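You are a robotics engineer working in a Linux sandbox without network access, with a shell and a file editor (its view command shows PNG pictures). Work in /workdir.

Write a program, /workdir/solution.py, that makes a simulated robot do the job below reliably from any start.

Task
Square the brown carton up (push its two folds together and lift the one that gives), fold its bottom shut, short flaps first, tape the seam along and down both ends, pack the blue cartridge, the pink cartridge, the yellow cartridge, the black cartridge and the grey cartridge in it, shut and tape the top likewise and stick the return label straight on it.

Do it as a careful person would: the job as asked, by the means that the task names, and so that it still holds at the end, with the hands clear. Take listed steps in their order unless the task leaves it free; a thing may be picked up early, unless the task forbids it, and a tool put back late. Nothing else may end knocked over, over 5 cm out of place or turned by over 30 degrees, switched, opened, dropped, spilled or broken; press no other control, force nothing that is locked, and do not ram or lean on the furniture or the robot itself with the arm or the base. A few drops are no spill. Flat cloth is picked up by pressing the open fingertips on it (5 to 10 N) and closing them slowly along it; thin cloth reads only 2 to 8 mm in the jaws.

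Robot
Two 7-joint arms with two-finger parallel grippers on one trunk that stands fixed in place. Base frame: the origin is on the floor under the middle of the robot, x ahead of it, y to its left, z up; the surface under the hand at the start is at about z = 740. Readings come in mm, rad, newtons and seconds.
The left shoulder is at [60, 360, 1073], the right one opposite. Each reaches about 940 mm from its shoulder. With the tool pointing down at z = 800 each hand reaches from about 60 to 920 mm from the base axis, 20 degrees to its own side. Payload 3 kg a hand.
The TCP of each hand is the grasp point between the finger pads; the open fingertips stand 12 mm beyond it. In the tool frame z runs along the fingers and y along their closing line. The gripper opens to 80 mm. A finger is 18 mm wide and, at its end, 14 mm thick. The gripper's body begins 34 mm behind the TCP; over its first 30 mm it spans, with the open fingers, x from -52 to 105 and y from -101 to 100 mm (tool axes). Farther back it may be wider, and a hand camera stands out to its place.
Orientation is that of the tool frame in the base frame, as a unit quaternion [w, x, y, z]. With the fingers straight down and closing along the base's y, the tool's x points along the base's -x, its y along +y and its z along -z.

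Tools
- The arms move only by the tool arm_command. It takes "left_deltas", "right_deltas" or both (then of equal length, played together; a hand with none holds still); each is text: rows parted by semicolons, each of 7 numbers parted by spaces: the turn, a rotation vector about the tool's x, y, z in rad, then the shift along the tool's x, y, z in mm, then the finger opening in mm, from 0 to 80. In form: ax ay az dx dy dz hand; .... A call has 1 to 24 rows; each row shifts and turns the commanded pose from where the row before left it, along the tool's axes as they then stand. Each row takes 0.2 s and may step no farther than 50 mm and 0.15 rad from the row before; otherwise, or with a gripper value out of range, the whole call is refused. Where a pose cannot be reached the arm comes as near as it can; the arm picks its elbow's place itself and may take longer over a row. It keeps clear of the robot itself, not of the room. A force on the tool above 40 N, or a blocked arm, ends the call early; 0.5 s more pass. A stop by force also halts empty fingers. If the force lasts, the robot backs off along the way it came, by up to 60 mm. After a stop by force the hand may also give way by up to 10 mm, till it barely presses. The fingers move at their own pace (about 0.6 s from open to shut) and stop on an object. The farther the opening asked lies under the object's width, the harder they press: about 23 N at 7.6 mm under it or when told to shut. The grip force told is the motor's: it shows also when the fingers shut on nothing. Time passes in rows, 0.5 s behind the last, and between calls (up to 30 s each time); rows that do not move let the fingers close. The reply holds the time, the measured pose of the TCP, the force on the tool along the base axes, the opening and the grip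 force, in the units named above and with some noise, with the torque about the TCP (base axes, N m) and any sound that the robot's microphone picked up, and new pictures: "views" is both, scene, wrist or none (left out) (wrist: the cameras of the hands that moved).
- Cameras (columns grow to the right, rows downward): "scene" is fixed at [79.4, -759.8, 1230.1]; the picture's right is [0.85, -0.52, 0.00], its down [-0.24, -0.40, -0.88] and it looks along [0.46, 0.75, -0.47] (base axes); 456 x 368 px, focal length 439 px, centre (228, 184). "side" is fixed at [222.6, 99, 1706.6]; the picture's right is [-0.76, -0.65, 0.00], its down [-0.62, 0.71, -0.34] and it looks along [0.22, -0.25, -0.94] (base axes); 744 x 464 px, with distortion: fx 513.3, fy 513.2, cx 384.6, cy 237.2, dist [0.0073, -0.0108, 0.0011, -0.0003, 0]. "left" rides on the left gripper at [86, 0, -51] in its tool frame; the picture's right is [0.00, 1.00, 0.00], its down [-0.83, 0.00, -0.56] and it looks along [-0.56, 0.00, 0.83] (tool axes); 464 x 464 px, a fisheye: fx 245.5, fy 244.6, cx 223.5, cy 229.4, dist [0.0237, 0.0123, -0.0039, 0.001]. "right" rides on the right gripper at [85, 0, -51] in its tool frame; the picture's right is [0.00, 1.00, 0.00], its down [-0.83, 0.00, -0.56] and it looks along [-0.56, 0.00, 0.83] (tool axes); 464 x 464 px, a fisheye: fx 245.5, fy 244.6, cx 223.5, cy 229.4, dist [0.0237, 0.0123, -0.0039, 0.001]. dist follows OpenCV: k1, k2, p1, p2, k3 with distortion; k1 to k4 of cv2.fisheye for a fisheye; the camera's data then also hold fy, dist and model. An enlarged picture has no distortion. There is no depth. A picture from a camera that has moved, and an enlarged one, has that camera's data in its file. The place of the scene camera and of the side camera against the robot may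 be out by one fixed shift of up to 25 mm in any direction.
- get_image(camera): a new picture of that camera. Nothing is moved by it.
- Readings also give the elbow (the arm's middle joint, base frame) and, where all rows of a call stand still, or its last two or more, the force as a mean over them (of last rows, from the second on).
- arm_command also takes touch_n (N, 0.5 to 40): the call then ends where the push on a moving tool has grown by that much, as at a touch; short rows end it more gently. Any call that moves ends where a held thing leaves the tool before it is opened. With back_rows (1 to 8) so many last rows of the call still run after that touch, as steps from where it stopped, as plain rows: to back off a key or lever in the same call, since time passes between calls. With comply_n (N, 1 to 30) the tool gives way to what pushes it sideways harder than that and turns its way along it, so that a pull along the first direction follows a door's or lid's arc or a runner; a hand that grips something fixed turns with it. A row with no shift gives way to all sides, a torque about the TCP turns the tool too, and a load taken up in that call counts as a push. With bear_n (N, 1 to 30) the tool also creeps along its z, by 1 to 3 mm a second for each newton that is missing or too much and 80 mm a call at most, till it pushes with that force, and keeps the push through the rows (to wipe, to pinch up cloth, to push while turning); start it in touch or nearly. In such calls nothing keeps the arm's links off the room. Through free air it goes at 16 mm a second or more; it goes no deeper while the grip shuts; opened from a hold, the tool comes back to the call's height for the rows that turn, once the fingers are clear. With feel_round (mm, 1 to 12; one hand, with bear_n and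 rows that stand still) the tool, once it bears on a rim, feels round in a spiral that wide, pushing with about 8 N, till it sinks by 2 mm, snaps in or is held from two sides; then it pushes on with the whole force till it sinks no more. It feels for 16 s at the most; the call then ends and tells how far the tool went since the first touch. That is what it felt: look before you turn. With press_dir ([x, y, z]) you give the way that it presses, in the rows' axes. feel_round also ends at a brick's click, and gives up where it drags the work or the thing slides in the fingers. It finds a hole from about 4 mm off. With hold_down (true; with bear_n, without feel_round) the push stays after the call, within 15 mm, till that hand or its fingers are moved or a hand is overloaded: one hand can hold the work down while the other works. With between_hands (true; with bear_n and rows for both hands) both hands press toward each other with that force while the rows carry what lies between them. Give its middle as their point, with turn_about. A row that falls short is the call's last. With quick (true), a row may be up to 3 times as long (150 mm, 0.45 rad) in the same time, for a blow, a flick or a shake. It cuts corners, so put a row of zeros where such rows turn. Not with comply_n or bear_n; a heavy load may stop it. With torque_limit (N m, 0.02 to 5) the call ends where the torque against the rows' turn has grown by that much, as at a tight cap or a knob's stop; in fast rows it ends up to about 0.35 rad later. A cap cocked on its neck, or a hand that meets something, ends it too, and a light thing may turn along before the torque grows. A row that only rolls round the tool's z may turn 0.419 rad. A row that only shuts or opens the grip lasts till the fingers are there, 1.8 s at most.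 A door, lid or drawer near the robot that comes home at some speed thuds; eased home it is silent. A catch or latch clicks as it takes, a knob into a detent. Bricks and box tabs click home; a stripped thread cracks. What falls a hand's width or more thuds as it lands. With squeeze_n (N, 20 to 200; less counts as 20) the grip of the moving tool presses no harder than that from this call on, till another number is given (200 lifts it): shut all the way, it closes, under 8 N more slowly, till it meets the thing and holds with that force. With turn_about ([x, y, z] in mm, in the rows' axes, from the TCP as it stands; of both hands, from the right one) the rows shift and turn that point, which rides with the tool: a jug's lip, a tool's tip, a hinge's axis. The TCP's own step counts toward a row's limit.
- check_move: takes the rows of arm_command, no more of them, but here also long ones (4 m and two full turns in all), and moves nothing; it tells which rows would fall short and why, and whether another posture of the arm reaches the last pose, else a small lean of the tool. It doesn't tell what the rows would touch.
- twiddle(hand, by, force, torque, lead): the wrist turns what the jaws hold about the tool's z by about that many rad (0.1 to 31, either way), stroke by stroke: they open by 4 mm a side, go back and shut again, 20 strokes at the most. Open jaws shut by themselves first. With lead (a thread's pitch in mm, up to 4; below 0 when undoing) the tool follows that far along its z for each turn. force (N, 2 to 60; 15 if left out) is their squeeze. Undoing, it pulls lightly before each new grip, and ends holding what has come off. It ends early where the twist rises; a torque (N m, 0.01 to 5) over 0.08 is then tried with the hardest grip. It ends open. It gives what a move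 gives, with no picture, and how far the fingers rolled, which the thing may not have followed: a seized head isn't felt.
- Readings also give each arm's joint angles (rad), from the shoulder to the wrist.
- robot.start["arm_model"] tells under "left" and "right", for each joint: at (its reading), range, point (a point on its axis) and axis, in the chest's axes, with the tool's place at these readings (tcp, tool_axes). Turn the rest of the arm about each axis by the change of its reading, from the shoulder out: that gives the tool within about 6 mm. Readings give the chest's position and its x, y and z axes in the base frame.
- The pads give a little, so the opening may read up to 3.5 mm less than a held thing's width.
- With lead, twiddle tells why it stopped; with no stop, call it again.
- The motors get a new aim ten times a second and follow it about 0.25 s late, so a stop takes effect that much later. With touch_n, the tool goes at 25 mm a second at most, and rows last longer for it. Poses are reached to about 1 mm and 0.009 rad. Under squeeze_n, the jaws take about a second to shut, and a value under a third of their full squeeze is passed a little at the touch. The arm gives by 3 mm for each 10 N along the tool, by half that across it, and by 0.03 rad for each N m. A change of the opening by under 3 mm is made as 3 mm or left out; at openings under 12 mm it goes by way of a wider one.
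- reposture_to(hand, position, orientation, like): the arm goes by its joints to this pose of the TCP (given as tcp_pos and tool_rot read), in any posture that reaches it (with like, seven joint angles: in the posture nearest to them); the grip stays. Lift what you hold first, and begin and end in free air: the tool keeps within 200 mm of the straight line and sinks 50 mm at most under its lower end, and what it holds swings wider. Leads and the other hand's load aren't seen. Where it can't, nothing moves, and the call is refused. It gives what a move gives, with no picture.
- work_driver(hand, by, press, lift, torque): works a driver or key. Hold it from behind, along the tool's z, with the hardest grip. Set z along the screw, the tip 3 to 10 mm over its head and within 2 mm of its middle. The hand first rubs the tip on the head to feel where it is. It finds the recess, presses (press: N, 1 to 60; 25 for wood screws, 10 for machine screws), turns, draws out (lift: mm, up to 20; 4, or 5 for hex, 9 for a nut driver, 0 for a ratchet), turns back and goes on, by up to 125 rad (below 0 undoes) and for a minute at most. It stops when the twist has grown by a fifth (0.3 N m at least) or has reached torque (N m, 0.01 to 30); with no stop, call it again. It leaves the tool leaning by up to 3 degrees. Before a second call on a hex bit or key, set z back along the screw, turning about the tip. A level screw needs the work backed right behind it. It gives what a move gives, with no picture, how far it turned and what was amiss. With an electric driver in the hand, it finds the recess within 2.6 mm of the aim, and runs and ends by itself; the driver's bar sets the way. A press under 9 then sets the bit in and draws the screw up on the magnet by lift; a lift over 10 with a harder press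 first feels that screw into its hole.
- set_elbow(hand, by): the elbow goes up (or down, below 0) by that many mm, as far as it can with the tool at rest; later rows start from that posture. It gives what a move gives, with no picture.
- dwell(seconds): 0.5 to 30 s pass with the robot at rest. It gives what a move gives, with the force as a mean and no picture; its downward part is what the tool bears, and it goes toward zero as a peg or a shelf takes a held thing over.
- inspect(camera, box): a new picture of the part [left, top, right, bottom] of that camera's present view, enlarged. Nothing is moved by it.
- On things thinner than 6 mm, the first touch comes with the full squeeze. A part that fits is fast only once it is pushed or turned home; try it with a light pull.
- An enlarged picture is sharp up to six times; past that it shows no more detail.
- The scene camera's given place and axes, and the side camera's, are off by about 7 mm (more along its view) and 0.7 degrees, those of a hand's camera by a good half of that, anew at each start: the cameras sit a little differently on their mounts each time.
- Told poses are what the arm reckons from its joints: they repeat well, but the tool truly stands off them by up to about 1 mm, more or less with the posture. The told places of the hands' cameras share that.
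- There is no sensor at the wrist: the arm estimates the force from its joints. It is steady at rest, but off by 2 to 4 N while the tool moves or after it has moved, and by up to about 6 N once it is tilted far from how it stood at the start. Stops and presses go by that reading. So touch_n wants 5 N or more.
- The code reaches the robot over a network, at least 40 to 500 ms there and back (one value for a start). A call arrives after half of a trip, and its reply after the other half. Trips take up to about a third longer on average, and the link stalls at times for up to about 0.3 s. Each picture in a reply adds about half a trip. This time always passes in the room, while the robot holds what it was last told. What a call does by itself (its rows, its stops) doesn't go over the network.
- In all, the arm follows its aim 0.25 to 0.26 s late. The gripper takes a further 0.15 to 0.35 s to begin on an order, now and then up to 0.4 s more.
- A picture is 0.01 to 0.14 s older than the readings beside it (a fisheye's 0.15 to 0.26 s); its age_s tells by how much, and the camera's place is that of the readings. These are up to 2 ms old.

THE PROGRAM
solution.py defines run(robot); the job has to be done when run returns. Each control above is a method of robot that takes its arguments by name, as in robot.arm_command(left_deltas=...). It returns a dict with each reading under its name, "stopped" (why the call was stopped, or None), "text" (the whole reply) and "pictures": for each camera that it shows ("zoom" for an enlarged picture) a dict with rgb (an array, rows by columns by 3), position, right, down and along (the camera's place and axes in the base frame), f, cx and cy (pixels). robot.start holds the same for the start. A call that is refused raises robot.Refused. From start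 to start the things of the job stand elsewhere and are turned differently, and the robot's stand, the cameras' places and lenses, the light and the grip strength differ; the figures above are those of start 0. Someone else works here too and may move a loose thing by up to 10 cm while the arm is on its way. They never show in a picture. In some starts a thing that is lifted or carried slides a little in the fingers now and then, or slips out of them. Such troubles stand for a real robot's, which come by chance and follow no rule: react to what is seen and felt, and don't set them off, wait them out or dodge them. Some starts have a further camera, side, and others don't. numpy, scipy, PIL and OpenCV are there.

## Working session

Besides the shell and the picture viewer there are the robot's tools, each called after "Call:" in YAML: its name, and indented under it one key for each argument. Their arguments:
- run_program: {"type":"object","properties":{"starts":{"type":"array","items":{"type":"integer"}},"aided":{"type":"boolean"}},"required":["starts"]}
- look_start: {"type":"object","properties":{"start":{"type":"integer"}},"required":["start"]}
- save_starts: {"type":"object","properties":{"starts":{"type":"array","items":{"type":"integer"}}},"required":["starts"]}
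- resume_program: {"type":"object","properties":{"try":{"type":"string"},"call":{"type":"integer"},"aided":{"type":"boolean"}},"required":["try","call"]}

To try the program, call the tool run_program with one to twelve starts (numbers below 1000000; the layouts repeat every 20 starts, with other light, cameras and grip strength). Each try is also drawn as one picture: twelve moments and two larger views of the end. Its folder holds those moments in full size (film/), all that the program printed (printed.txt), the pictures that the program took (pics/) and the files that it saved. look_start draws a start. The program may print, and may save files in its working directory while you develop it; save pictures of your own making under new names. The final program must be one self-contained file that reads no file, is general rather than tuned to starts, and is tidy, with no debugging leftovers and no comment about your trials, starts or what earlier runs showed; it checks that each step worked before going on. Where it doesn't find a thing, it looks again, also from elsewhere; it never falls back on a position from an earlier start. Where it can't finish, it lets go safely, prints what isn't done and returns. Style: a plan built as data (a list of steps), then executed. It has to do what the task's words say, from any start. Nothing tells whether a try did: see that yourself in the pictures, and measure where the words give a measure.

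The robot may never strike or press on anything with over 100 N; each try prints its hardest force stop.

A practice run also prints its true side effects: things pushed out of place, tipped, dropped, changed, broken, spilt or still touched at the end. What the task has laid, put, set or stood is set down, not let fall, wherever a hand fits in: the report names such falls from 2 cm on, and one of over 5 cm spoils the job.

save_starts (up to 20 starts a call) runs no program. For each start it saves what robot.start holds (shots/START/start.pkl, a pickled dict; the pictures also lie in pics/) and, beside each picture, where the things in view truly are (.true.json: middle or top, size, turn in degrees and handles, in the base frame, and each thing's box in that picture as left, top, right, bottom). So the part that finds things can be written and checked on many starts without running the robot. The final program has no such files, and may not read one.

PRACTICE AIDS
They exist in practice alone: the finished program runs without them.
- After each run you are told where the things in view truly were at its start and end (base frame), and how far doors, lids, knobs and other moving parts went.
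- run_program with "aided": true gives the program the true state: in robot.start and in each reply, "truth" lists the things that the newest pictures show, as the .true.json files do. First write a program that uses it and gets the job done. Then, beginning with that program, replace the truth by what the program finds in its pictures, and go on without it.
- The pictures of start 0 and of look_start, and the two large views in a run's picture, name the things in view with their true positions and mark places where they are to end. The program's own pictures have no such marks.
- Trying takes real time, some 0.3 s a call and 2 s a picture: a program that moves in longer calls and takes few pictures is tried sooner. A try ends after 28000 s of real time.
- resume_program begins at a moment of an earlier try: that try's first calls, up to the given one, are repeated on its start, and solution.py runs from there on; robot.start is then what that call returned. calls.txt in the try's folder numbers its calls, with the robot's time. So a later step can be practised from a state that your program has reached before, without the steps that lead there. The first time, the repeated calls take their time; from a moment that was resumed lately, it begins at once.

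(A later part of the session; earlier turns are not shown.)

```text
                                                                                                                                                                                                                                                                                                                                                                                                                                                                                                                                                                                                                                                                                                                                                                                                                                                                                                                                                                                                                                                                                                                                                                                                                                                                                                                                                                                                                                                                                                                                                                                                                                                                                                                                                                                                                                                                                                                                                                                                                                                                                
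END t313 [(2, 'stopped in row 7 (left hand): the force on the too'), (3, 'stopped in row 5 (right hand): the force on the to'), (3, 'stopped in row 5 (right hand): the force on the to'), (3, 'stopped in row 5 (right hand): the force on the to'), (3, 'the walls sprang back')]

start 62: the program ran to its end; ended at 1361 s after 599 calls; force stops 0; side effects: yellow cartridge was let fall 2 cm into its place; picture: runs/108_start62/film.png
truly, at the start (base frame, mm): brown carton middle [537.0, -193.0, 742.0], turned -105.0 degrees; blue cartridge middle [393.0, 30.0, 764.0], turned -92.0 degrees; brown carton inside top [494.0, -182.0, 818.0], turned -105.0 degrees; pink cartridge middle [449.0, 26.0, 764.0], turned -97.0 degrees; yellow cartridge middle [505.0, 22.0, 764.0], turned -93.0 degrees; black cartridge middle [560.0, 18.0, 764.0], turned -91.0 degrees; grey cartridge middle [616.0, 14.0, 764.0], turned -96.0 degrees; return label middle [484.0, 176.0, 815.0], turned -82.0 degrees; label feeder middle [517.0, 181.0, 777.0], turned -82.0 degrees; brown carton back wall middle [498.0, -338.0, 751.0], turned to 178.0 degrees (shut 90.0, open 0.0); brown carton back bottom flap middle [412.0, -315.0, 751.0], turned to 0.0 degrees (shut 90.0, open 0.0); brown carton back top flap middle [583.0, -361.0, 751.0], turned to 0.0 degrees (shut 90.0, open 0.0); brown carton left wall middle [546.0, -160.0, 748.0], turned to 2.0 degrees (shut 90.0, open 0.0); brown carton front bottom flap middle [451.0, -170.0, 742.0], turned to 0.0 degrees (shut 90.0, open 0.0); brown carton front top flap middle [623.0, -217.0, 742.0], turned to 0.0 degrees (shut 90.0, open 0.0); brown carton left bottom flap middle [464.0, -137.0, 748.0], turned to 0.0 degrees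 (shut 90.0, open 0.0)
truly, at the end (base frame, mm): brown carton middle [509.0, -305.0, 792.0], turned -110.0 degrees; blue cartridge middle [381.0, -261.0, 767.0], turned -110.0 degrees; brown carton inside top [437.0, -279.0, 748.0], turned -110.0 degrees; pink cartridge middle [492.0, -302.0, 767.0], turned -110.0 degrees; yellow cartridge middle [468.0, -300.0, 766.0], turned -110.0 degrees; black cartridge middle [448.0, -284.0, 767.0], turned -111.0 degrees; grey cartridge middle [425.0, -275.0, 767.0], turned -110.0 degrees; return label middle [397.0, -260.0, 845.0], turned 160.0 degrees; green tape gun middle [550.0, -556.0, 769.0], turned -11.0 degrees; label feeder middle [517.0, 181.0, 777.0], turned -82.0 degrees; brown carton right top flap middle [409.0, -350.0, 839.0], turned to 90.0 degrees (shut 90.0, open 0.0); brown carton right wall middle [397.0, -387.0, 792.0], turned to 87.5 degrees (shut 90.0, open 0.0); green two-by-four brick middle [601.0, 600.0, 752.0], turned 91.0 degrees; blue two-by-two brick middle [661.0, 583.0, 752.0], turned -92.0 degrees; brown carton front top flap middle [473.0, -292.0, 843.0], turned to 90.1 degrees (shut 90.0, open 0.0)
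truly, parts that move: brown carton back wall turns from 90 (shut) to 0 (open) degrees: 178 at the start, 45 to 178 on the way, 92.5 at the end; brown carton back bottom flap turns from 90 (shut) to 0 (open) degrees: 0 at the start, -2.1 to 90.3 on the way, 90 at the end; brown carton back top flap turns from 90 (shut) to 0 (open) degrees: 0 at the start, -137.5 to 90.3 on the way, 90.3 at the end; brown carton left wall turns from 90 (shut) to 0 (open) degrees: 2 at the start, 2 to 135 on the way, 87.5 at the end; brown carton front bottom flap turns from 90 (shut) to 0 (open) degrees: 0 at the start, 0 to 90.3 on the way, 90 at the end; brown carton front top flap turns from 90 (shut) to 0 (open) degrees: 0 at the start, -142.5 to 90.3 on the way, 90.1 at the end; brown carton left bottom flap turns from 90 (shut) to 0 (open) degrees: 0 at the start, 0 to 148.5 on the way, 89.7 at the end; brown carton left top flap turns from 90 (shut) to 0 (open) degrees: 0 at the start, 0 to 149.2 on the way, 90 at the end
 17] g0.4/45  
   refused 558 reposture_to left [ 403. -240. 1000.] it found no way there; nothing moved
   refused 558 reposture_to left [ 403. -240. 1000.] it found no way there; nothing moved
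   564 l [ 410 -220  870] F[-1  1 10] g0.2/45  
   565 l [ 410 -220  870] F[ 0  1 10] g0.2/45  
   568 r [ 384 -292  861] F[-2  3 11] g29.9  
#25 press_label @574 t1305
    582 label (397 -260 -110) err -0.1 0.6 -0.1
    595 label (397 -260 -110) err 0.3 0.1 -0.1
#26 finish @595 t1355
LEFT 0
                                                                                                                                                                                                                                                                                                                                                                                                                                                                                                                                                                                                                                                                                                                                                                                                                                                                                                                                                                                                                                                                                                                                                                                                                                                                                                                                                                                                                                                                                                                                                                                                                                                                                                                                                                                                                                                                                                                                                                                                                                                                                
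END t1360

start 63: the program ran to its end; ended at 1379 s after 616 calls; force stops 0; side effects: yellow cartridge was let fall 2 cm into its place; picture: runs/108_start63/film.png
truly, at the start (base frame, mm): brown carton middle [650.0, -215.0, 742.0], turned -105.0 degrees; blue cartridge middle [564.0, 48.0, 764.0], turned -90.0 degrees; brown carton inside top [607.0, -203.0, 818.0], turned -105.0 degrees; pink cartridge middle [620.0, 46.0, 764.0], turned -95.0 degrees; yellow cartridge middle [676.0, 44.0, 764.0], turned -91.0 degrees; black cartridge middle [732.0, 42.0, 764.0], turned -89.0 degrees; grey cartridge middle [788.0, 40.0, 764.0], turned -94.0 degrees; return label middle [646.0, 188.0, 815.0], turned -84.0 degrees; brown carton left wall middle [659.0, -181.0, 748.0], turned to 2.0 degrees (shut 90.0, open 0.0); label feeder middle [679.0, 191.0, 777.0], turned -84.0 degrees; brown carton left top flap middle [741.0, -203.0, 748.0], turned to 0.0 degrees (shut 90.0, open 0.0); brown carton front top flap middle [735.0, -238.0, 742.0], turned to 0.0 degrees (shut 90.0, open 0.0); brown carton left bottom flap middle [577.0, -159.0, 748.0], turned to 0.0 degrees (shut 90.0, open 0.0); brown carton back wall middle [610.0, -360.0, 751.0], turned to 178.0 degrees (shut 90.0, open 0.0); brown carton front bottom flap middle [564.0, -192.0, 742.0], turned to 0.0 degrees (shut 90.0, open 0.0); brown carton back top flap middle [696.0, -383.0, 751.0], turned to 0.0 degrees (shut 90.0, open 0.0)
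truly, at the end (base frame, mm): brown carton middle [659.0, -269.0, 792.0], turned -104.0 degrees; blue cartridge middle [530.0, -233.0, 766.0], turned 76.0 degrees; brown carton inside top [584.0, -250.0, 748.0], turned -104.0 degrees; pink cartridge middle [645.0, -268.0, 767.0], turned 76.0 degrees; yellow cartridge middle [621.0, -264.0, 765.0], turned 76.0 degrees; black cartridge middle [598.0, -257.0, 767.0], turned 76.0 degrees; grey cartridge middle [574.0, -241.0, 766.0], turned 79.0 degrees; return label middle [544.0, -232.0, 845.0], turned 166.0 degrees; label feeder middle [679.0, 191.0, 777.0], turned -84.0 degrees; brown carton right top flap middle [564.0, -323.0, 839.0], turned to 89.9 degrees (shut 90.0, open 0.0); brown carton right wall middle [556.0, -360.0, 792.0], turned to 88.1 degrees (shut 90.0, open 0.0)
truly, parts that move: brown carton left wall turns from 90 (shut) to 0 (open) degrees: 2 at the start, 2 to 96.3 on the way, 88.1 at the end; brown carton left top flap turns from 90 (shut) to 0 (open) degrees: 0 at the start, 0 to 150 on the way, 89.9 at the end; brown carton front top flap turns from 90 (shut) to 0 (open) degrees: 0 at the start, -136.7 to 90.3 on the way, 90 at the end; brown carton left bottom flap turns from 90 (shut) to 0 (open) degrees: 0 at the start, 0 to 150.3 on the way, 89.7 at the end; brown carton back wall turns from 90 (shut) to 0 (open) degrees: 178 at the start, 45 to 178 on the way, 91.9 at the end; brown carton front bottom flap turns from 90 (shut) to 0 (open) degrees: 0 at the start, 0 to 90.3 on the way, 90 at the end; brown carton back top flap turns from 90 (shut) to 0 (open) degrees: 0 at the start, -143.8 to 90.3 on the way, 90.2 at the end; brown carton back bottom flap turns from 90 (shut) to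 0 (open) degrees: 0 at the start, -2 to 90.3 on the way, 90 at the end
  1] g0.3/28  
   583 l [ 553 -192  869] F[-4  4  2] g0.3/28  
   584 l [ 553 -192  869] F[-4  4  2] g0.3/29  
   587 r [ 534 -267  860] F[-2  2  7] g29.7  
   588 l [ 552 -191  869] F[-3  6 -2] g8.7  
   589 l [ 562 -155  896] F[-4  6 -3] g8.7  
   590 l [ 581  -77 1056] F[-5  5 -3] g8.7  
#25 press_label @593 t1326
   594 l [ 581  -77 1071] F[-4  4 -3] g8.7  
    599 label (544 -232 -104) err 0.1 1.1 -0.1
    612 label (545 -231 -104) err -1.1 0.6 -0.1
#26 finish @612 t1373
LEFT 0
                                                                                                                                                                                                                                                                                                                                                                                                                                                                                                                                                                                                                                                                                                                                                                                                                                                                                                                                                                                                                                                                                                                                                                                                                                                                                                                                                                                                                                                                                                                                                                                                                                                                                                                                                                                                                                                                                                                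                                                                                                                                                                
END t1378

start 64: the program ran to its end; ended at 1450 s after 670 calls; force stops 0; side effects: blue cartridge was let fall 2 cm into its place; picture: runs/108_start64/film.png
truly, at the start (base frame, mm): brown carton middle [569.0, -168.0, 742.0], turned -92.0 degrees; blue cartridge middle [461.0, 77.0, 764.0], turned -91.0 degrees; brown carton inside top [524.0, -167.0, 818.0], turned -92.0 degrees; pink cartridge middle [516.0, 75.0, 764.0], turned -96.0 degrees; yellow cartridge middle [572.0, 72.0, 764.0], turned -92.0 degrees; black cartridge middle [628.0, 70.0, 764.0], turned -90.0 degrees; grey cartridge middle [684.0, 67.0, 764.0], turned -95.0 degrees; return label middle [536.0, 235.0, 815.0], turned -96.0 degrees; label feeder middle [569.0, 231.0, 777.0], turned -96.0 degrees; brown carton front top flap middle [658.0, -172.0, 742.0], turned to 0.0 degrees (shut 90.0, open 0.0); brown carton left top flap middle [655.0, -137.0, 748.0], turned to 0.0 degrees (shut 90.0, open 0.0); brown carton back top flap middle [652.0, -322.0, 751.0], turned to 0.0 degrees (shut 90.0, open 0.0); brown carton left wall middle [570.0, -133.0, 748.0], turned to 2.0 degrees (shut 90.0, open 0.0); brown carton back wall middle [563.0, -318.0, 751.0], turned to 178.0 degrees (shut 90.0, open 0.0); brown carton right top flap middle [647.0, -356.0, 744.0], turned to -0.0 degrees (shut 90.0, open 0.0); cartridge tray middle [572.0, 72.0, 747.0], turned -93.0 degrees
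truly, at the end (base frame, mm): brown carton middle [558.0, -242.0, 792.0], turned -105.0 degrees; blue cartridge middle [427.0, -209.0, 767.0], turned -105.0 degrees; brown carton inside top [484.0, -222.0, 748.0], turned -105.0 degrees; pink cartridge middle [541.0, -245.0, 766.0], turned -106.0 degrees; yellow cartridge middle [517.0, -240.0, 766.0], turned -106.0 degrees; black cartridge middle [493.0, -234.0, 766.0], turned -106.0 degrees; grey cartridge middle [473.0, -218.0, 767.0], turned -106.0 degrees; return label middle [444.0, -204.0, 845.0], turned 165.0 degrees; label feeder middle [569.0, 231.0, 777.0], turned -96.0 degrees; green tape gun middle [575.0, -567.0, 769.0], turned -26.0 degrees; brown carton right wall middle [454.0, -332.0, 792.0], turned to 88.1 degrees (shut 90.0, open 0.0); brown carton right top flap middle [463.0, -295.0, 839.0], turned to 89.9 degrees (shut 90.0, open 0.0)
truly, parts that move: brown carton front top flap turns from 90 (shut) to 0 (open) degrees: 0 at the start, -139.6 to 90.3 on the way, 90.1 at the end; brown carton left top flap turns from 90 (shut) to 0 (open) degrees: 0 at the start, 0 to 147.5 on the way, 89.9 at the end; brown carton back top flap turns from 90 (shut) to 0 (open) degrees: 0 at the start, -140.2 to 90.3 on the way, 90.2 at the end; brown carton left wall turns from 90 (shut) to 0 (open) degrees: 2 at the start, 2 to 96.6 on the way, 88.1 at the end; brown carton back wall turns from 90 (shut) to 0 (open) degrees: 178 at the start, 45 to 178 on the way, 91.9 at the end; brown carton right top flap turns from 90 (shut) to 0 (open) degrees: -0 at the start, -0 to 149.4 on the way, 89.9 at the end; brown carton right bottom flap turns from 90 (shut) to 0 (open) degrees: -0 at the start, -0 to 146.8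 on the way, 89.7 at the end; brown carton back bottom flap turns from 90 (shut) to 0 (open) degrees: 0 at the start, -2 to 90.3 on the way, 90 at the end
err 1.2 -0.7 -0.5
   630 l [497 238 842] F[ 6  0 12] g0.4/28  
   refused 632 reposture_to left [ 448. -186. 1000.] it found no way there; nothing moved
   refused 632 reposture_to left [ 448. -186. 1000.] it found no way there; nothing moved
   640 r [ 433 -240  860] F[ 0 -1 11] g29.6  
#25 press_label @646 t1396
    652 label (444 -204 -105) err -0.5 0.4 -0.1
    665 label (444 -203 -105) err -0.7 -0.0 -0.1
#26 finish @665 t1445
LEFT 0
                                                                                                                                                                                                                                                                                                                                                                                                                                                                                                                                                                                                                                                                                                                                                                                                                                                                                                                                                                                                                                                                                                                                                                                                                                                                                                                                                                                                                                                                                                                                                                                                                                                                                                                                                                                                                                                                           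                                                                                                                                                                                                     
END t1450 [(17, 'the grey cartridge is not to be seen')]

start 65: the program ran to its end; ended at 1646 s after 653 calls; force stops 1, the hardest at 40 N; side effects: none; picture: runs/108_start65/film.png
truly, at the start (base frame, mm): brown carton middle [534.0, -313.0, 742.0], turned -93.0 degrees; blue cartridge middle [394.0, -69.0, 764.0], turned -87.0 degrees; brown carton inside top [489.0, -310.0, 818.0], turned -93.0 degrees; pink cartridge middle [450.0, -68.0, 764.0], turned -92.0 degrees; yellow cartridge middle [506.0, -68.0, 764.0], turned -88.0 degrees; black cartridge middle [562.0, -67.0, 764.0], turned -86.0 degrees; grey cartridge middle [618.0, -66.0, 764.0], turned -91.0 degrees; return label middle [452.0, 94.0, 815.0], turned -101.0 degrees; brown carton back wall middle [525.0, -462.0, 751.0], turned to 178.0 degrees (shut 90.0, open 0.0); brown carton back top flap middle [614.0, -468.0, 751.0], turned to 0.0 degrees (shut 90.0, open 0.0); label feeder middle [485.0, 87.0, 777.0], turned -101.0 degrees; brown carton back bottom flap middle [436.0, -457.0, 751.0], turned to 0.0 degrees (shut 90.0, open 0.0); brown carton front top flap middle [622.0, -318.0, 742.0], turned to 0.0 degrees (shut 90.0, open 0.0); brown carton left wall middle [536.0, -278.0, 748.0], turned to 2.0 degrees (shut 90.0, open 0.0); brown carton front bottom flap middle [445.0, -308.0, 742.0], turned to 0.0 degrees (shut 90.0, open 0.0); brown carton left top flap middle [621.0, -283.0, 748.0], turned to 0.0 degrees (shut 90.0, open 0.0)
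truly, at the end (base frame, mm): brown carton middle [508.0, -394.0, 792.0], turned -114.0 degrees; blue cartridge middle [382.0, -344.0, 767.0], turned 65.0 degrees; brown carton inside top [438.0, -362.0, 748.0], turned -114.0 degrees; pink cartridge middle [491.0, -391.0, 765.0], turned 66.0 degrees; yellow cartridge middle [469.0, -382.0, 765.0], turned 66.0 degrees; black cartridge middle [446.0, -373.0, 765.0], turned 66.0 degrees; grey cartridge middle [424.0, -364.0, 767.0], turned 66.0 degrees; return label middle [399.0, -342.0, 845.0], turned 156.0 degrees; brown carton right top flap middle [405.0, -432.0, 839.0], turned to 90.1 degrees (shut 90.0, open 0.0); brown carton right wall middle [391.0, -467.0, 792.0], turned to 87.5 degrees (shut 90.0, open 0.0); green tape gun middle [514.0, -693.0, 769.0], turned -27.0 degrees; green two-by-four brick middle [601.0, 500.0, 752.0], turned 91.0 degrees; brown carton front top flap middle [473.0, -378.0, 843.0], turned to 90.0 degrees (shut 90.0, open 0.0); brown carton back top flap middle [400.0, -352.0, 843.0], turned to 90.2 degrees (shut 90.0, open 0.0); blue two-by-two brick middle [661.0, 483.0, 752.0], turned -92.0 degrees; black two-by-four building plate middle [732.0, 469.0, 745.0], turned -89.0 degrees
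truly, parts that move: brown carton back wall turns from 90 (shut) to 0 (open) degrees: 178 at the start, 45 to 178 on the way, 92.5 at the end; brown carton back top flap turns from 90 (shut) to 0 (open) degrees: 0 at the start, -133.9 to 90.3 on the way, 90.2 at the end; brown carton back bottom flap turns from 90 (shut) to 0 (open) degrees: 0 at the start, -2.1 to 90.3 on the way, 90 at the end; brown carton front top flap turns from 90 (shut) to 0 (open) degrees: 0 at the start, -148.3 to 90.3 on the way, 90 at the end; brown carton left wall turns from 90 (shut) to 0 (open) degrees: 2 at the start, 2 to 102.2 on the way, 87.5 at the end; brown carton front bottom flap turns from 90 (shut) to 0 (open) degrees: 0 at the start, 0 to 90.3 on the way, 90 at the end; brown carton left top flap turns from 90 (shut) to 0 (open) degrees: 0 at the start, 0 to 149 on the way, 89.9 at the end; brown carton left bottom flap turns from 90 (shut) to 0 (open) degrees: 0 at the start, 0 to 151.2 on the way, 89.7 at the end
97 t1511
    597 label NOT FOUND ([452.0, 94.0, 815.0])
    603 label (452 94 -10) err -0.1 -0.5 0.5
   609 l [412 101 841] F[ 4  0 13] g2.7/32  
   612 l [ 406 -323 1000] F[-4 -1  0] g0.4/32 RP 
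   618 r [ 384 -374  860] F[-2  0 10] g29.6  
#25 press_label @624 t1586
    630 label (399 -343 -114) err 0.7 0.8 0.1
    643 label (399 -343 -114) err 1.2 0.8 0.1
#26 finish @643 t1640
LEFT 0
                                                                                                                                                                                                                                                                                                                                                                                                                                                                                                                                                                                                                                                                                                                                                                                                                                                                                                                                                                                                                                                                                                                                                                                                                                                                                                                                                                                                                                                                                                                                                                                                                                                                                                                                                                                                                                                                                                                                                                                                                                                                                
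END t1645 [(3, 'stopped in row 10 (right hand): the force on the t'), (4, 'the carton did not slide along')]

start 66: the program ran to its end; ended at 1450 s after 602 calls; force stops 0; side effects: none; picture: runs/108_start66/film.png
truly, at the start (base frame, mm): brown carton middle [520.0, -194.0, 742.0], turned -80.0 degrees; blue cartridge middle [448.0, 23.0, 764.0], turned -93.0 degrees; brown carton inside top [476.0, -202.0, 818.0], turned -80.0 degrees; pink cartridge middle [504.0, 18.0, 764.0], turned -98.0 degrees; yellow cartridge middle [559.0, 14.0, 764.0], turned -94.0 degrees; black cartridge middle [615.0, 9.0, 764.0], turned -92.0 degrees; grey cartridge middle [671.0, 5.0, 764.0], turned -97.0 degrees; return label middle [557.0, 213.0, 815.0], turned -114.0 degrees; label feeder middle [588.0, 200.0, 777.0], turned -114.0 degrees; brown carton back top flap middle [633.0, -327.0, 751.0], turned to 0.0 degrees (shut 90.0, open 0.0); brown carton front top flap middle [608.0, -179.0, 742.0], turned to 0.0 degrees (shut 90.0, open 0.0); brown carton left top flap middle [598.0, -145.0, 748.0], turned to 0.0 degrees (shut 90.0, open 0.0); brown carton back wall middle [545.0, -342.0, 751.0], turned to 178.0 degrees (shut 90.0, open 0.0); brown carton left wall middle [514.0, -160.0, 748.0], turned to 2.0 degrees (shut 90.0, open 0.0); brown carton right wall middle [551.0, -377.0, 744.0], turned to 2.0 degrees (shut 90.0, open 0.0); carton leaflet middle [915.0, -252.0, 873.0], turned -72.0 degrees
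truly, at the end (base frame, mm): brown carton middle [554.0, -314.0, 792.0], turned -109.0 degrees; blue cartridge middle [425.0, -275.0, 767.0], turned 71.0 degrees; brown carton inside top [481.0, -289.0, 748.0], turned -109.0 degrees; pink cartridge middle [538.0, -312.0, 767.0], turned 71.0 degrees; yellow cartridge middle [515.0, -304.0, 767.0], turned 71.0 degrees; black cartridge middle [492.0, -297.0, 767.0], turned 71.0 degrees; grey cartridge middle [468.0, -290.0, 767.0], turned 70.0 degrees; return label middle [442.0, -268.0, 845.0], turned 161.0 degrees; green tape gun middle [560.0, -569.0, 769.0], turned -4.0 degrees; brown carton right top flap middle [456.0, -360.0, 839.0], turned to 89.9 degrees (shut 90.0, open 0.0); label feeder middle [588.0, 200.0, 777.0], turned -114.0 degrees; brown carton right wall middle [444.0, -396.0, 792.0], turned to 88.5 degrees (shut 90.0, open 0.0); green two-by-four brick middle [651.0, 600.0, 752.0], turned 91.0 degrees; brown carton front top flap middle [518.0, -302.0, 843.0], turned to 90.1 degrees (shut 90.0, open 0.0); brown carton back top flap middle [444.0, -280.0, 843.0], turned to 90.2 degrees (shut 90.0, open 0.0); blue two-by-two brick middle [711.0, 583.0, 752.0], turned -92.0 degrees
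truly, parts that move: brown carton back top flap turns from 90 (shut) to 0 (open) degrees: 0 at the start, -138.7 to 90.3 on the way, 90.2 at the end; brown carton front top flap turns from 90 (shut) to 0 (open) degrees: 0 at the start, -139.3 to 90.3 on the way, 90.1 at the end; brown carton left top flap turns from 90 (shut) to 0 (open) degrees: 0 at the start, 0 to 145.7 on the way, 89.9 at the end; brown carton back wall turns from 90 (shut) to 0 (open) degrees: 178 at the start, 45 to 178 on the way, 91.5 at the end; brown carton left wall turns from 90 (shut) to 0 (open) degrees: 2 at the start, 2 to 98.9 on the way, 88.5 at the end; brown carton right wall turns from 90 (shut) to 0 (open) degrees: 2 at the start, 2 to 135 on the way, 88.5 at the end; brown carton back bottom flap turns from 90 (shut) to 0 (open) degrees: 0 at the start, -2 to 90.3 on the way, 90 at the end; brown carton right bottom flap turns from 90 (shut) to 0 (open) degrees: -0 at the start, -0 to 155.2 on the way, 89.7 at the end
-0.0 0.1 | wall 88 90 90 90 90
    554 tape 9 8 8 10 10 9 10 11 11 11 11 11 10 9 7 7
#24 lay_label @554 t1329
    554 label NOT FOUND ([557.0, 213.0, 815.0])
    560 label (558 214 -24) err 0.5 0.8 0.5
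   566 l [522 228 843] F[ 5 -3 12] g0.5/32  
   575 r [ 430 -302  860] F[-2  0  9] g30.2  
   577 l [ 468 -192  896] F[-1 -2 -4] g8.4  
#25 press_label @581 t1396
    587 label (442 -268 -109) err -0.5 0.4 0.1
    600 label (443 -268 -109) err -0.5 0.9 0.1
#26 finish @600 t1444
LEFT 0
                                                                                                                                                                                                                                                                                                                                                                                                                                                                                                                                                                                                                                                                                                                                                                                                                                                                                                                                                                                                                                                                                                                                                                                                                                                                                                                                                                                                                                                                                                                                                                                                                                                                                                                                                                                                                                                                                                                                                                                                                                                                                
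END t1450

start 67: the program ran to its end; ended at 1466 s after 603 calls; force stops 0; side effects: none; picture: runs/108_start67/film.png
truly, at the start (base frame, mm): brown carton middle [558.0, -221.0, 742.0], turned -83.0 degrees; blue cartridge middle [457.0, 17.0, 764.0], turned -92.0 degrees; brown carton inside top [513.0, -226.0, 818.0], turned -83.0 degrees; pink cartridge middle [513.0, 14.0, 764.0], turned -97.0 degrees; yellow cartridge middle [569.0, 10.0, 764.0], turned -93.0 degrees; black cartridge middle [625.0, 6.0, 764.0], turned -91.0 degrees; grey cartridge middle [681.0, 3.0, 764.0], turned -96.0 degrees; return label middle [565.0, 170.0, 815.0], turned -88.0 degrees; label feeder middle [598.0, 172.0, 777.0], turned -88.0 degrees; brown carton back wall middle [576.0, -370.0, 751.0], turned to 178.0 degrees (shut 90.0, open 0.0); brown carton back bottom flap middle [488.0, -381.0, 751.0], turned to 0.0 degrees (shut 90.0, open 0.0); brown carton right wall middle [580.0, -405.0, 744.0], turned to 2.0 degrees (shut 90.0, open 0.0); brown carton back top flap middle [664.0, -359.0, 751.0], turned to 0.0 degrees (shut 90.0, open 0.0); brown carton right bottom flap middle [496.0, -415.0, 744.0], turned to -0.0 degrees (shut 90.0, open 0.0); brown carton left wall middle [553.0, -186.0, 748.0], turned to 2.0 degrees (shut 90.0, open 0.0); brown carton front bottom flap middle [470.0, -232.0, 742.0], turned to 0.0 degrees (shut 90.0, open 0.0)
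truly, at the end (base frame, mm): brown carton middle [557.0, -316.0, 792.0], turned -109.0 degrees; blue cartridge middle [427.0, -278.0, 767.0], turned 70.0 degrees; brown carton inside top [484.0, -291.0, 748.0], turned -109.0 degrees; pink cartridge middle [541.0, -314.0, 767.0], turned 71.0 degrees; yellow cartridge middle [518.0, -307.0, 767.0], turned 71.0 degrees; black cartridge middle [495.0, -300.0, 767.0], turned 71.0 degrees; grey cartridge middle [471.0, -291.0, 767.0], turned 71.0 degrees; return label middle [445.0, -272.0, 845.0], turned 161.0 degrees; green tape gun middle [541.0, -549.0, 769.0], turned -18.0 degrees; brown carton right top flap middle [458.0, -363.0, 838.0], turned to 91.4 degrees (shut 90.0, open 0.0); brown carton right wall middle [447.0, -399.0, 792.0], turned to 87.8 degrees (shut 90.0, open 0.0); label feeder middle [598.0, 172.0, 777.0], turned -88.0 degrees; green two-by-four brick middle [651.0, 600.0, 752.0], turned 91.0 degrees; brown carton front top flap middle [521.0, -303.0, 843.0], turned to 90.1 degrees (shut 90.0, open 0.0); brown carton back top flap middle [446.0, -283.0, 843.0], turned to 90.2 degrees (shut 90.0, open 0.0); blue two-by-two brick middle [711.0, 583.0, 752.0], turned -92.0 degrees
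truly, parts that move: brown carton back wall turns from 90 (shut) to 0 (open) degrees: 178 at the start, 45 to 178 on the way, 92.2 at the end; brown carton back bottom flap turns from 90 (shut) to 0 (open) degrees: 0 at the start, -2 to 90.3 on the way, 90 at the end; brown carton right wall turns from 90 (shut) to 0 (open) degrees: 2 at the start, 2 to 135 on the way, 87.8 at the end; brown carton back top flap turns from 90 (shut) to 0 (open) degrees: 0 at the start, -138 to 90.4 on the way, 90.2 at the end; brown carton right bottom flap turns from 90 (shut) to 0 (open) degrees: -0 at the start, -0 to 150.7 on the way, 89.7 at the end; brown carton left wall turns from 90 (shut) to 0 (open) degrees: 2 at the start, 2 to 99.4 on the way, 87.8 at the end; brown carton front bottom flap turns from 90 (shut) to 0 (open) degrees: 0 at the start, 0 to 90.3 on the way, 90 at the end; brown carton left bottom flap turns from 90 (shut) to 0 (open) degrees: 0 at the start, 0 to 147.8 on the way, 89.7 at the end
 6] g0.3/45  
   571 l [ 458 -233  869] F[ 4 -2  6] g0.3/45  
   574 r [ 433 -305  860] F[-3  0  9] g30.1  
   575 l [ 458 -231  869] F[ 3 -3 -1] g8.3  
   577 l [ 496 -120 1056] F[ 4 -4 -2] g8.3  
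#25 press_label @580 t1410
   581 l [ 497 -120 1070] F[ 4 -2 -1] g8.3  
   582 l [ 480  400 1090] F[ 4 -3  0] g8.3 RP 
    586 label (445 -272 -109) err -0.7 1.1 -0.0
   593 r [ 462 -224  869] F[-2 -2 -4] g39.7  
    599 label (445 -272 -109) err -0.3 0.1 -0.0
#26 finish @599 t1461
LEFT 0
                                                                                                                                                                                                                                                                                                                                                                                                                                                                                                                                                                                                                                                                                                                                                                                                                                                                                                                                                                                                                                                                                                                                                                                                                                                                                                                                                                                                                                                                                                                                                                                                                                                                                                                                                                                                                                                                                                                                                                                                                                                                                
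END t1466

start 68: the program ran to its end; ended at 1738 s after 730 calls; force stops 0; side effects: none; picture: runs/108_start68/film.png
truly, at the start (base frame, mm): brown carton middle [465.0, -238.0, 742.0], turned -118.0 degrees; blue cartridge middle [440.0, -9.0, 764.0], turned -87.0 degrees; brown carton inside top [426.0, -217.0, 818.0], turned -118.0 degrees; pink cartridge middle [496.0, -7.0, 764.0], turned -92.0 degrees; yellow cartridge middle [552.0, -6.0, 764.0], turned -88.0 degrees; black cartridge middle [608.0, -5.0, 764.0], turned -86.0 degrees; grey cartridge middle [664.0, -3.0, 764.0], turned -91.0 degrees; return label middle [408.0, 146.0, 815.0], turned -94.0 degrees; brown carton left wall middle [482.0, -207.0, 748.0], turned to 2.0 degrees (shut 90.0, open 0.0); brown carton left top flap middle [557.0, -247.0, 748.0], turned to 0.0 degrees (shut 90.0, open 0.0); brown carton left bottom flap middle [407.0, -167.0, 748.0], turned to 0.0 degrees (shut 90.0, open 0.0); brown carton front top flap middle [544.0, -280.0, 742.0], turned to 0.0 degrees (shut 90.0, open 0.0); brown carton front bottom flap middle [387.0, -196.0, 742.0], turned to 0.0 degrees (shut 90.0, open 0.0); label feeder middle [441.0, 144.0, 777.0], turned -94.0 degrees; brown carton back wall middle [395.0, -370.0, 751.0], turned to 178.0 degrees (shut 90.0, open 0.0); brown carton back top flap middle [473.0, -412.0, 751.0], turned to 0.0 degrees (shut 90.0, open 0.0)
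truly, at the end (base frame, mm): brown carton middle [508.0, -331.0, 792.0], turned -111.0 degrees; blue cartridge middle [381.0, -288.0, 767.0], turned 69.0 degrees; brown carton inside top [436.0, -303.0, 748.0], turned -111.0 degrees; pink cartridge middle [493.0, -329.0, 767.0], turned 69.0 degrees; yellow cartridge middle [470.0, -321.0, 767.0], turned 69.0 degrees; black cartridge middle [447.0, -313.0, 765.0], turned 69.0 degrees; grey cartridge middle [427.0, -294.0, 766.0], turned 70.0 degrees; return label middle [398.0, -282.0, 845.0], turned 159.0 degrees; green tape gun middle [438.0, -622.0, 769.0], turned 10.0 degrees; brown carton right top flap middle [407.0, -373.0, 839.0], turned to 90.1 degrees (shut 90.0, open 0.0); green two-by-four brick middle [551.0, 550.0, 752.0], turned 91.0 degrees; brown carton right wall middle [394.0, -409.0, 792.0], turned to 87.8 degrees (shut 90.0, open 0.0); blue two-by-two brick middle [611.0, 533.0, 752.0], turned -92.0 degrees; label feeder middle [441.0, 144.0, 777.0], turned -93.0 degrees; black two-by-four building plate middle [683.0, 519.0, 745.0], turned -89.0 degrees; brown carton front top flap middle [472.0, -317.0, 843.0], turned to 90.0 degrees (shut 90.0, open 0.0)
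truly, parts that move: brown carton left wall turns from 90 (shut) to 0 (open) degrees: 2 at the start, 2 to 99.8 on the way, 87.8 at the end; brown carton left top flap turns from 90 (shut) to 0 (open) degrees: 0 at the start, 0 to 146.2 on the way, 90 at the end; brown carton left bottom flap turns from 90 (shut) to 0 (open) degrees: 0 at the start, 0 to 147.3 on the way, 89.7 at the end; brown carton front top flap turns from 90 (shut) to 0 (open) degrees: 0 at the start, -139.5 to 90.3 on the way, 90 at the end; brown carton front bottom flap turns from 90 (shut) to 0 (open) degrees: 0 at the start, 0 to 90.3 on the way, 90 at the end; brown carton back wall turns from 90 (shut) to 0 (open) degrees: 178 at the start, 45 to 178 on the way, 92.2 at the end; brown carton back top flap turns from 90 (shut) to 0 (open) degrees: 0 at the start, -139.4 to 90.3 on the way, 90.3 at the end; brown carton back bottom flap turns from 90 (shut) to 0 (open) degrees: 0 at the start, -2 to 90.3 on the way, 90 at the end
othing moved
   695 l [ 412 -243  869] F[-1  2  5] g0.3/31  
   696 l [ 412 -243  869] F[-1  1  5] g0.3/31  
   699 r [ 385 -315  860] F[-3  2 12] g30.4  
#25 press_label @705 t1680
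    711 label (398 -282 -111) err 0.4 -0.0 -0.5
    724 label (398 -282 -111) err -0.1 -0.0 -0.5
#26 finish @724 t1732
LEFT 0
                                                                                                                                                                                                                                                                                                                                                                                                                                                                                                                                                                                                                                                                                                                                                                                                                                                                                                                                                                                                                                                                                                                                                                                                                                                                                                                                                                                                                                                                                                                                                                                                                                                                                                                                                                                                                                                                                                                                                                                                                                                                                
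END t1737 [(20, 'stopped in row 5 (right hand): the held thing left'), (20, 'stopped in row 5 (right hand): the held thing left'), (22, 'stopped in row 15 (right hand): the held thing lef')]

start 69: the program ran to its end; ended at 1296 s after 582 calls; force stops 0; side effects: yellow cartridge was let fall 2 cm into its place; picture: runs/108_start69/film.png
truly, at the start (base frame, mm): brown carton middle [512.0, -173.0, 742.0], turned -76.0 degrees; blue cartridge middle [439.0, 30.0, 764.0], turned -87.0 degrees; brown carton inside top [468.0, -183.0, 818.0], turned -76.0 degrees; pink cartridge middle [495.0, 31.0, 764.0], turned -92.0 degrees; yellow cartridge middle [551.0, 33.0, 764.0], turned -88.0 degrees; black cartridge middle [607.0, 34.0, 764.0], turned -86.0 degrees; grey cartridge middle [663.0, 35.0, 764.0], turned -91.0 degrees; return label middle [482.0, 180.0, 815.0], turned -81.0 degrees; label feeder middle [514.0, 186.0, 777.0], turned -81.0 degrees; brown carton back top flap middle [634.0, -297.0, 751.0], turned to 0.0 degrees (shut 90.0, open 0.0); brown carton back wall middle [547.0, -318.0, 751.0], turned to 178.0 degrees (shut 90.0, open 0.0); brown carton right top flap middle [638.0, -332.0, 744.0], turned to -0.0 degrees (shut 90.0, open 0.0); cartridge tray middle [551.0, 33.0, 747.0], turned -89.0 degrees; brown carton front top flap middle [598.0, -151.0, 742.0], turned to 0.0 degrees (shut 90.0, open 0.0); brown carton right wall middle [556.0, -353.0, 744.0], turned to 2.0 degrees (shut 90.0, open 0.0); brown carton left top flap middle [586.0, -118.0, 748.0], turned to 0.0 degrees (shut 90.0, open 0.0)
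truly, at the end (base frame, mm): brown carton middle [514.0, -293.0, 792.0], turned -112.0 degrees; blue cartridge middle [389.0, -245.0, 766.0], turned -111.0 degrees; brown carton inside top [443.0, -265.0, 748.0], turned -112.0 degrees; pink cartridge middle [501.0, -286.0, 767.0], turned -112.0 degrees; yellow cartridge middle [475.0, -287.0, 766.0], turned -112.0 degrees; black cartridge middle [455.0, -269.0, 767.0], turned -112.0 degrees; grey cartridge middle [663.0, 34.0, 764.0], turned -91.0 degrees; return label middle [482.0, 180.0, 815.0], turned -81.0 degrees; brown carton right top flap middle [401.0, -371.0, 877.0], turned to -0.0 degrees (shut 90.0, open 0.0); label feeder middle [514.0, 186.0, 777.0], turned -81.0 degrees; green tape gun middle [569.0, -567.0, 769.0], turned 6.0 degrees; brown carton right wall middle [401.0, -371.0, 793.0], turned to 87.7 degrees (shut 90.0, open 0.0); green two-by-four brick middle [601.0, 600.0, 752.0], turned 91.0 degrees; blue two-by-two brick middle [661.0, 583.0, 752.0], turned -92.0 degrees; brown carton front top flap middle [550.0, -307.0, 846.0], turned to -86.0 degrees (shut 90.0, open 0.0)
truly, parts that move: brown carton back top flap turns from 90 (shut) to 0 (open) degrees: 0 at the start, -135.6 to 0.5 on the way, -80.8 at the end; brown carton back wall turns from 90 (shut) to 0 (open) degrees: 178 at the start, 45 to 178 on the way, 92.3 at the end; brown carton right top flap turns from 90 (shut) to 0 (open) degrees: -0 at the start, -0 to -0 on the way, -0 at the end; brown carton front top flap turns from 90 (shut) to 0 (open) degrees: 0 at the start, -144.4 to 0.8 on the way, -86 at the end; brown carton right wall turns from 90 (shut) to 0 (open) degrees: 2 at the start, 2 to 135 on the way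, 87.7 at the end; brown carton left top flap turns from 90 (shut) to 0 (open) degrees: 0 at the start, 0 to 0 on the way, 0 at the end; brown carton left wall turns from 90 (shut) to 0 (open) degrees: 2 at the start, 2 to 96.9 on the way, 87.7 at the end; brown carton back bottom flap turns from 90 (shut) to 0 (open) degrees: 0 at the start, -2 to 90.3 on the way, 89.9 at the end
 758   87 1069] F[-1 -4  2] g79.6 RP 
    576 grey [687.  33. 763.] tilt 1 err [23.8 -1.9 -0.6]
FAILED 580 [('pack', 1895), ('take_cartridge', 1835)]
Could not pack the grey cartridge: the fingers met something on their way down
LEFT 10
                                                                                                                                                                                                                                                                                                                                                                                                                                                                                                                                                                                                                                                                                                                                                                                                                                                                                                                                                                                                                                                                                                                                                                                                                                                                                                                                                                                                                                                                                                                                                                                                                                                                                                                                                                                                                                                   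                                                                                                                                                                                                                             
END t1295 [(15, 'stopped in row 5 (left hand): the held thing left '), (17, 'the grey cartridge is not to be seen'), (17, 'the grey cartridge is not to be seen'), (17, 'the grey cartridge is not to be seen'), (17, 'the fingers met something on their way down')]

start 70: the program ran to its end; ended at 1429 s after 610 calls; force stops 0; side effects: none; picture: runs/108_start70/film.png
truly, at the start (base frame, mm): brown carton middle [413.0, -208.0, 742.0], turned -76.0 degrees; blue cartridge middle [320.0, 30.0, 764.0], turned -93.0 degrees; brown carton inside top [369.0, -218.0, 818.0], turned -76.0 degrees; pink cartridge middle [375.0, 26.0, 764.0], turned -98.0 degrees; yellow cartridge middle [431.0, 21.0, 764.0], turned -94.0 degrees; black cartridge middle [487.0, 17.0, 764.0], turned -92.0 degrees; grey cartridge middle [543.0, 12.0, 764.0], turned -97.0 degrees; return label middle [404.0, 202.0, 815.0], turned -100.0 degrees; brown carton back top flap middle [535.0, -332.0, 751.0], turned to 0.0 degrees (shut 90.0, open 0.0); brown carton right top flap middle [539.0, -367.0, 744.0], turned to -0.0 degrees (shut 90.0, open 0.0); brown carton back wall middle [448.0, -353.0, 751.0], turned to 178.0 degrees (shut 90.0, open 0.0); brown carton right wall middle [457.0, -388.0, 744.0], turned to 2.0 degrees (shut 90.0, open 0.0); carton leaflet middle [794.0, -246.0, 873.0], turned -89.0 degrees; label feeder middle [436.0, 197.0, 777.0], turned -100.0 degrees; brown carton back bottom flap middle [362.0, -374.0, 751.0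], turned to 0.0 degrees (shut 90.0, open 0.0); green tape gun middle [495.0, -587.0, 769.0], turned 0.0 degrees
truly, at the end (base frame, mm): brown carton middle [509.0, -309.0, 792.0], turned -110.0 degrees; blue cartridge middle [381.0, -265.0, 765.0], turned -109.0 degrees; brown carton inside top [437.0, -283.0, 748.0], turned -110.0 degrees; pink cartridge middle [496.0, -303.0, 767.0], turned -111.0 degrees; yellow cartridge middle [472.0, -297.0, 767.0], turned -111.0 degrees; black cartridge middle [449.0, -288.0, 767.0], turned -111.0 degrees; grey cartridge middle [427.0, -279.0, 767.0], turned -111.0 degrees; return label middle [397.0, -262.0, 845.0], turned 160.0 degrees; green tape gun middle [497.0, -587.0, 769.0], turned 0.0 degrees; label feeder middle [436.0, 197.0, 777.0], turned -100.0 degrees; brown carton right top flap middle [409.0, -354.0, 839.0], turned to 89.9 degrees (shut 90.0, open 0.0); brown carton right wall middle [397.0, -391.0, 792.0], turned to 87.5 degrees (shut 90.0, open 0.0); green two-by-four brick middle [551.0, 600.0, 752.0], turned 91.0 degrees; blue two-by-two brick middle [611.0, 583.0, 752.0], turned -92.0 degrees; black two-by-four building plate middle [682.0, 569.0, 745.0], turned -89.0 degrees; brown carton front top flap middle [473.0, -296.0, 843.0], turned to 90.1 degrees (shut 90.0, open 0.0)
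truly, parts that move: brown carton back top flap turns from 90 (shut) to 0 (open) degrees: 0 at the start, -153.3 to 90.3 on the way, 90.2 at the end; brown carton right top flap turns from 90 (shut) to 0 (open) degrees: -0 at the start, -0 to 149.3 on the way, 89.9 at the end; brown carton back wall turns from 90 (shut) to 0 (open) degrees: 178 at the start, 45 to 178 on the way, 92.5 at the end; brown carton right wall turns from 90 (shut) to 0 (open) degrees: 2 at the start, 2 to 135 on the way, 87.5 at the end; brown carton back bottom flap turns from 90 (shut) to 0 (open) degrees: 0 at the start, -2 to 90.3 on the way, 90 at the end; brown carton right bottom flap turns from 90 (shut) to 0 (open) degrees: -0 at the start, -0 to 147.1 on the way, 89.7 at the end; brown carton left top flap turns from 90 (shut) to 0 (open) degrees: 0 at the start, 0 to 148.5 on the way, 89.9 at the end; brown carton left wall turns from 90 (shut) to 0 (open) degrees: 2 at the start, 2 to 101.7 on the way, 87.5 at the end
OUND ([404.0, 202.0, 815.0])
    568 label (405 202 -10) err 0.6 0.5 0.0
   579 l [ 412 -224  870] F[2 3 3] g0.3/28  
   580 l [ 412 -224  870] F[2 4 3] g0.3/28  
   583 r [ 386 -296  860] F[-2  0 11] g29.9  
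   585 l [ 425 -187  896] F[ 3  3 -2] g8.6  
#25 press_label @589 t1376
   590 l [ 453 -112 1070] F[ 3  3 -2] g8.6  
    595 label (397 -264 -110) err 1.5 0.8 -0.3
    608 label (398 -263 -110) err 1.0 1.3 -0.3
#26 finish @608 t1423
LEFT 0
                                                                                                                                                                                                                                                                                                                                                                                                                                                                                                                                                                                                                                                                                                                                                                                                                                                                                                                                                                                                                                                                                                                                                                                                                                                                                                                                                                                                                                                                                                                                                                                                                                                                                                                                                                                                                                                                                                                                                                                                                                                                                
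END t1428 [(4, 'the carton did not slide along')]

start 71: the program ran to its end; ended at 1580 s after 610 calls; force stops 0; side effects: none; picture: runs/108_start71/film.png
truly, at the start (base frame, mm): brown carton middle [449.0, -223.0, 742.0], turned -69.0 degrees; blue cartridge middle [376.0, -25.0, 764.0], turned -85.0 degrees; brown carton inside top [408.0, -239.0, 818.0], turned -69.0 degrees; pink cartridge middle [432.0, -22.0, 764.0], turned -90.0 degrees; yellow cartridge middle [488.0, -20.0, 764.0], turned -86.0 degrees; black cartridge middle [544.0, -17.0, 764.0], turned -84.0 degrees; grey cartridge middle [599.0, -15.0, 764.0], turned -89.0 degrees; return label middle [458.0, 146.0, 815.0], turned -95.0 degrees; brown carton back wall middle [504.0, -362.0, 751.0], turned to 178.0 degrees (shut 90.0, open 0.0); label feeder middle [491.0, 143.0, 777.0], turned -95.0 degrees; brown carton back top flap middle [587.0, -330.0, 751.0], turned to 0.0 degrees (shut 90.0, open 0.0); brown carton front top flap middle [532.0, -190.0, 742.0], turned to 0.0 degrees (shut 90.0, open 0.0); brown carton left wall middle [436.0, -190.0, 748.0], turned to 2.0 degrees (shut 90.0, open 0.0); brown carton left top flap middle [516.0, -159.0, 748.0], turned to 0.0 degrees (shut 90.0, open 0.0); brown carton right wall middle [517.0, -395.0, 744.0], turned to 2.0 degrees (shut 90.0, open 0.0); brown carton back bottom flap middle [421.0, -395.0, 751.0], turned to 0.0 degrees (shut 90.0, open 0.0)
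truly, at the end (base frame, mm): brown carton middle [507.0, -349.0, 792.0], turned -112.0 degrees; blue cartridge middle [380.0, -303.0, 767.0], turned 68.0 degrees; brown carton inside top [436.0, -320.0, 748.0], turned -112.0 degrees; pink cartridge middle [492.0, -347.0, 765.0], turned 68.0 degrees; yellow cartridge middle [469.0, -338.0, 767.0], turned 68.0 degrees; black cartridge middle [446.0, -330.0, 765.0], turned 68.0 degrees; grey cartridge middle [423.0, -321.0, 767.0], turned 68.0 degrees; return label middle [398.0, -297.0, 845.0], turned 158.0 degrees; green tape gun middle [504.0, -620.0, 769.0], turned -4.0 degrees; brown carton right top flap middle [407.0, -390.0, 837.0], turned to 93.9 degrees (shut 90.0, open 0.0); brown carton right wall middle [393.0, -426.0, 792.0], turned to 88.6 degrees (shut 90.0, open 0.0); green two-by-four brick middle [601.0, 550.0, 752.0], turned 91.0 degrees; label feeder middle [491.0, 143.0, 777.0], turned -95.0 degrees; blue two-by-two brick middle [661.0, 533.0, 752.0], turned -92.0 degrees; brown carton front top flap middle [472.0, -335.0, 843.0], turned to 90.1 degrees (shut 90.0, open 0.0); brown carton back top flap middle [399.0, -309.0, 843.0], turned to 90.3 degrees (shut 90.0, open 0.0)
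truly, parts that move: brown carton back wall turns from 90 (shut) to 0 (open) degrees: 178 at the start, 45 to 178 on the way, 91.4 at the end; brown carton back top flap turns from 90 (shut) to 0 (open) degrees: 0 at the start, -133.8 to 90.5 on the way, 90.3 at the end; brown carton front top flap turns from 90 (shut) to 0 (open) degrees: 0 at the start, -148.5 to 90.3 on the way, 90.1 at the end; brown carton left wall turns from 90 (shut) to 0 (open) degrees: 2 at the start, 2 to 96.4 on the way, 88.6 at the end; brown carton left top flap turns from 90 (shut) to 0 (open) degrees: 0 at the start, 0 to 142.8 on the way, 90 at the end; brown carton right wall turns from 90 (shut) to 0 (open) degrees: 2 at the start, 2 to 135 on the way, 88.6 at the end; brown carton back bottom flap turns from 90 (shut) to 0 (open) degrees: 0 at the start, -2.1 to 90.3 on the way, 90 at the end; brown carton front bottom flap turns from 90 (shut) to 0 (open) degrees: 0 at the start, 0 to 90.3 on the way, 90 at the end
0 17] g0.3/43  
   refused 570 reposture_to left [ 405. -278. 1000.] it found no way there; nothing moved
   refused 570 reposture_to left [ 405. -278. 1000.] it found no way there; nothing moved
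   576 l [ 413 -258  869] F[-1 -1  4] g0.3/43  
   577 l [ 413 -258  869] F[-1 -1  5] g0.3/43  
   580 r [ 384 -330  860] F[ 0  1 11] g30.5  
#25 press_label @586 t1519
    593 label (400 -297 -112) err -0.3 1.8 0.3
    606 label (400 -298 -112) err -0.3 2.3 0.3
#26 finish @606 t1574
LEFT 0
                                                                                                                                                                                                                                                                                                                                                                                                                                                                                                                                                                                                                                                                                                                                                                                                                                                                                                                                                                                                                                                                                                                                                                                                                                                                                                                                                                                                                                                                                                                                                                                                                                                                                                                                                                                                                                                                                                                                                                                                                                                                                
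END t1579
```

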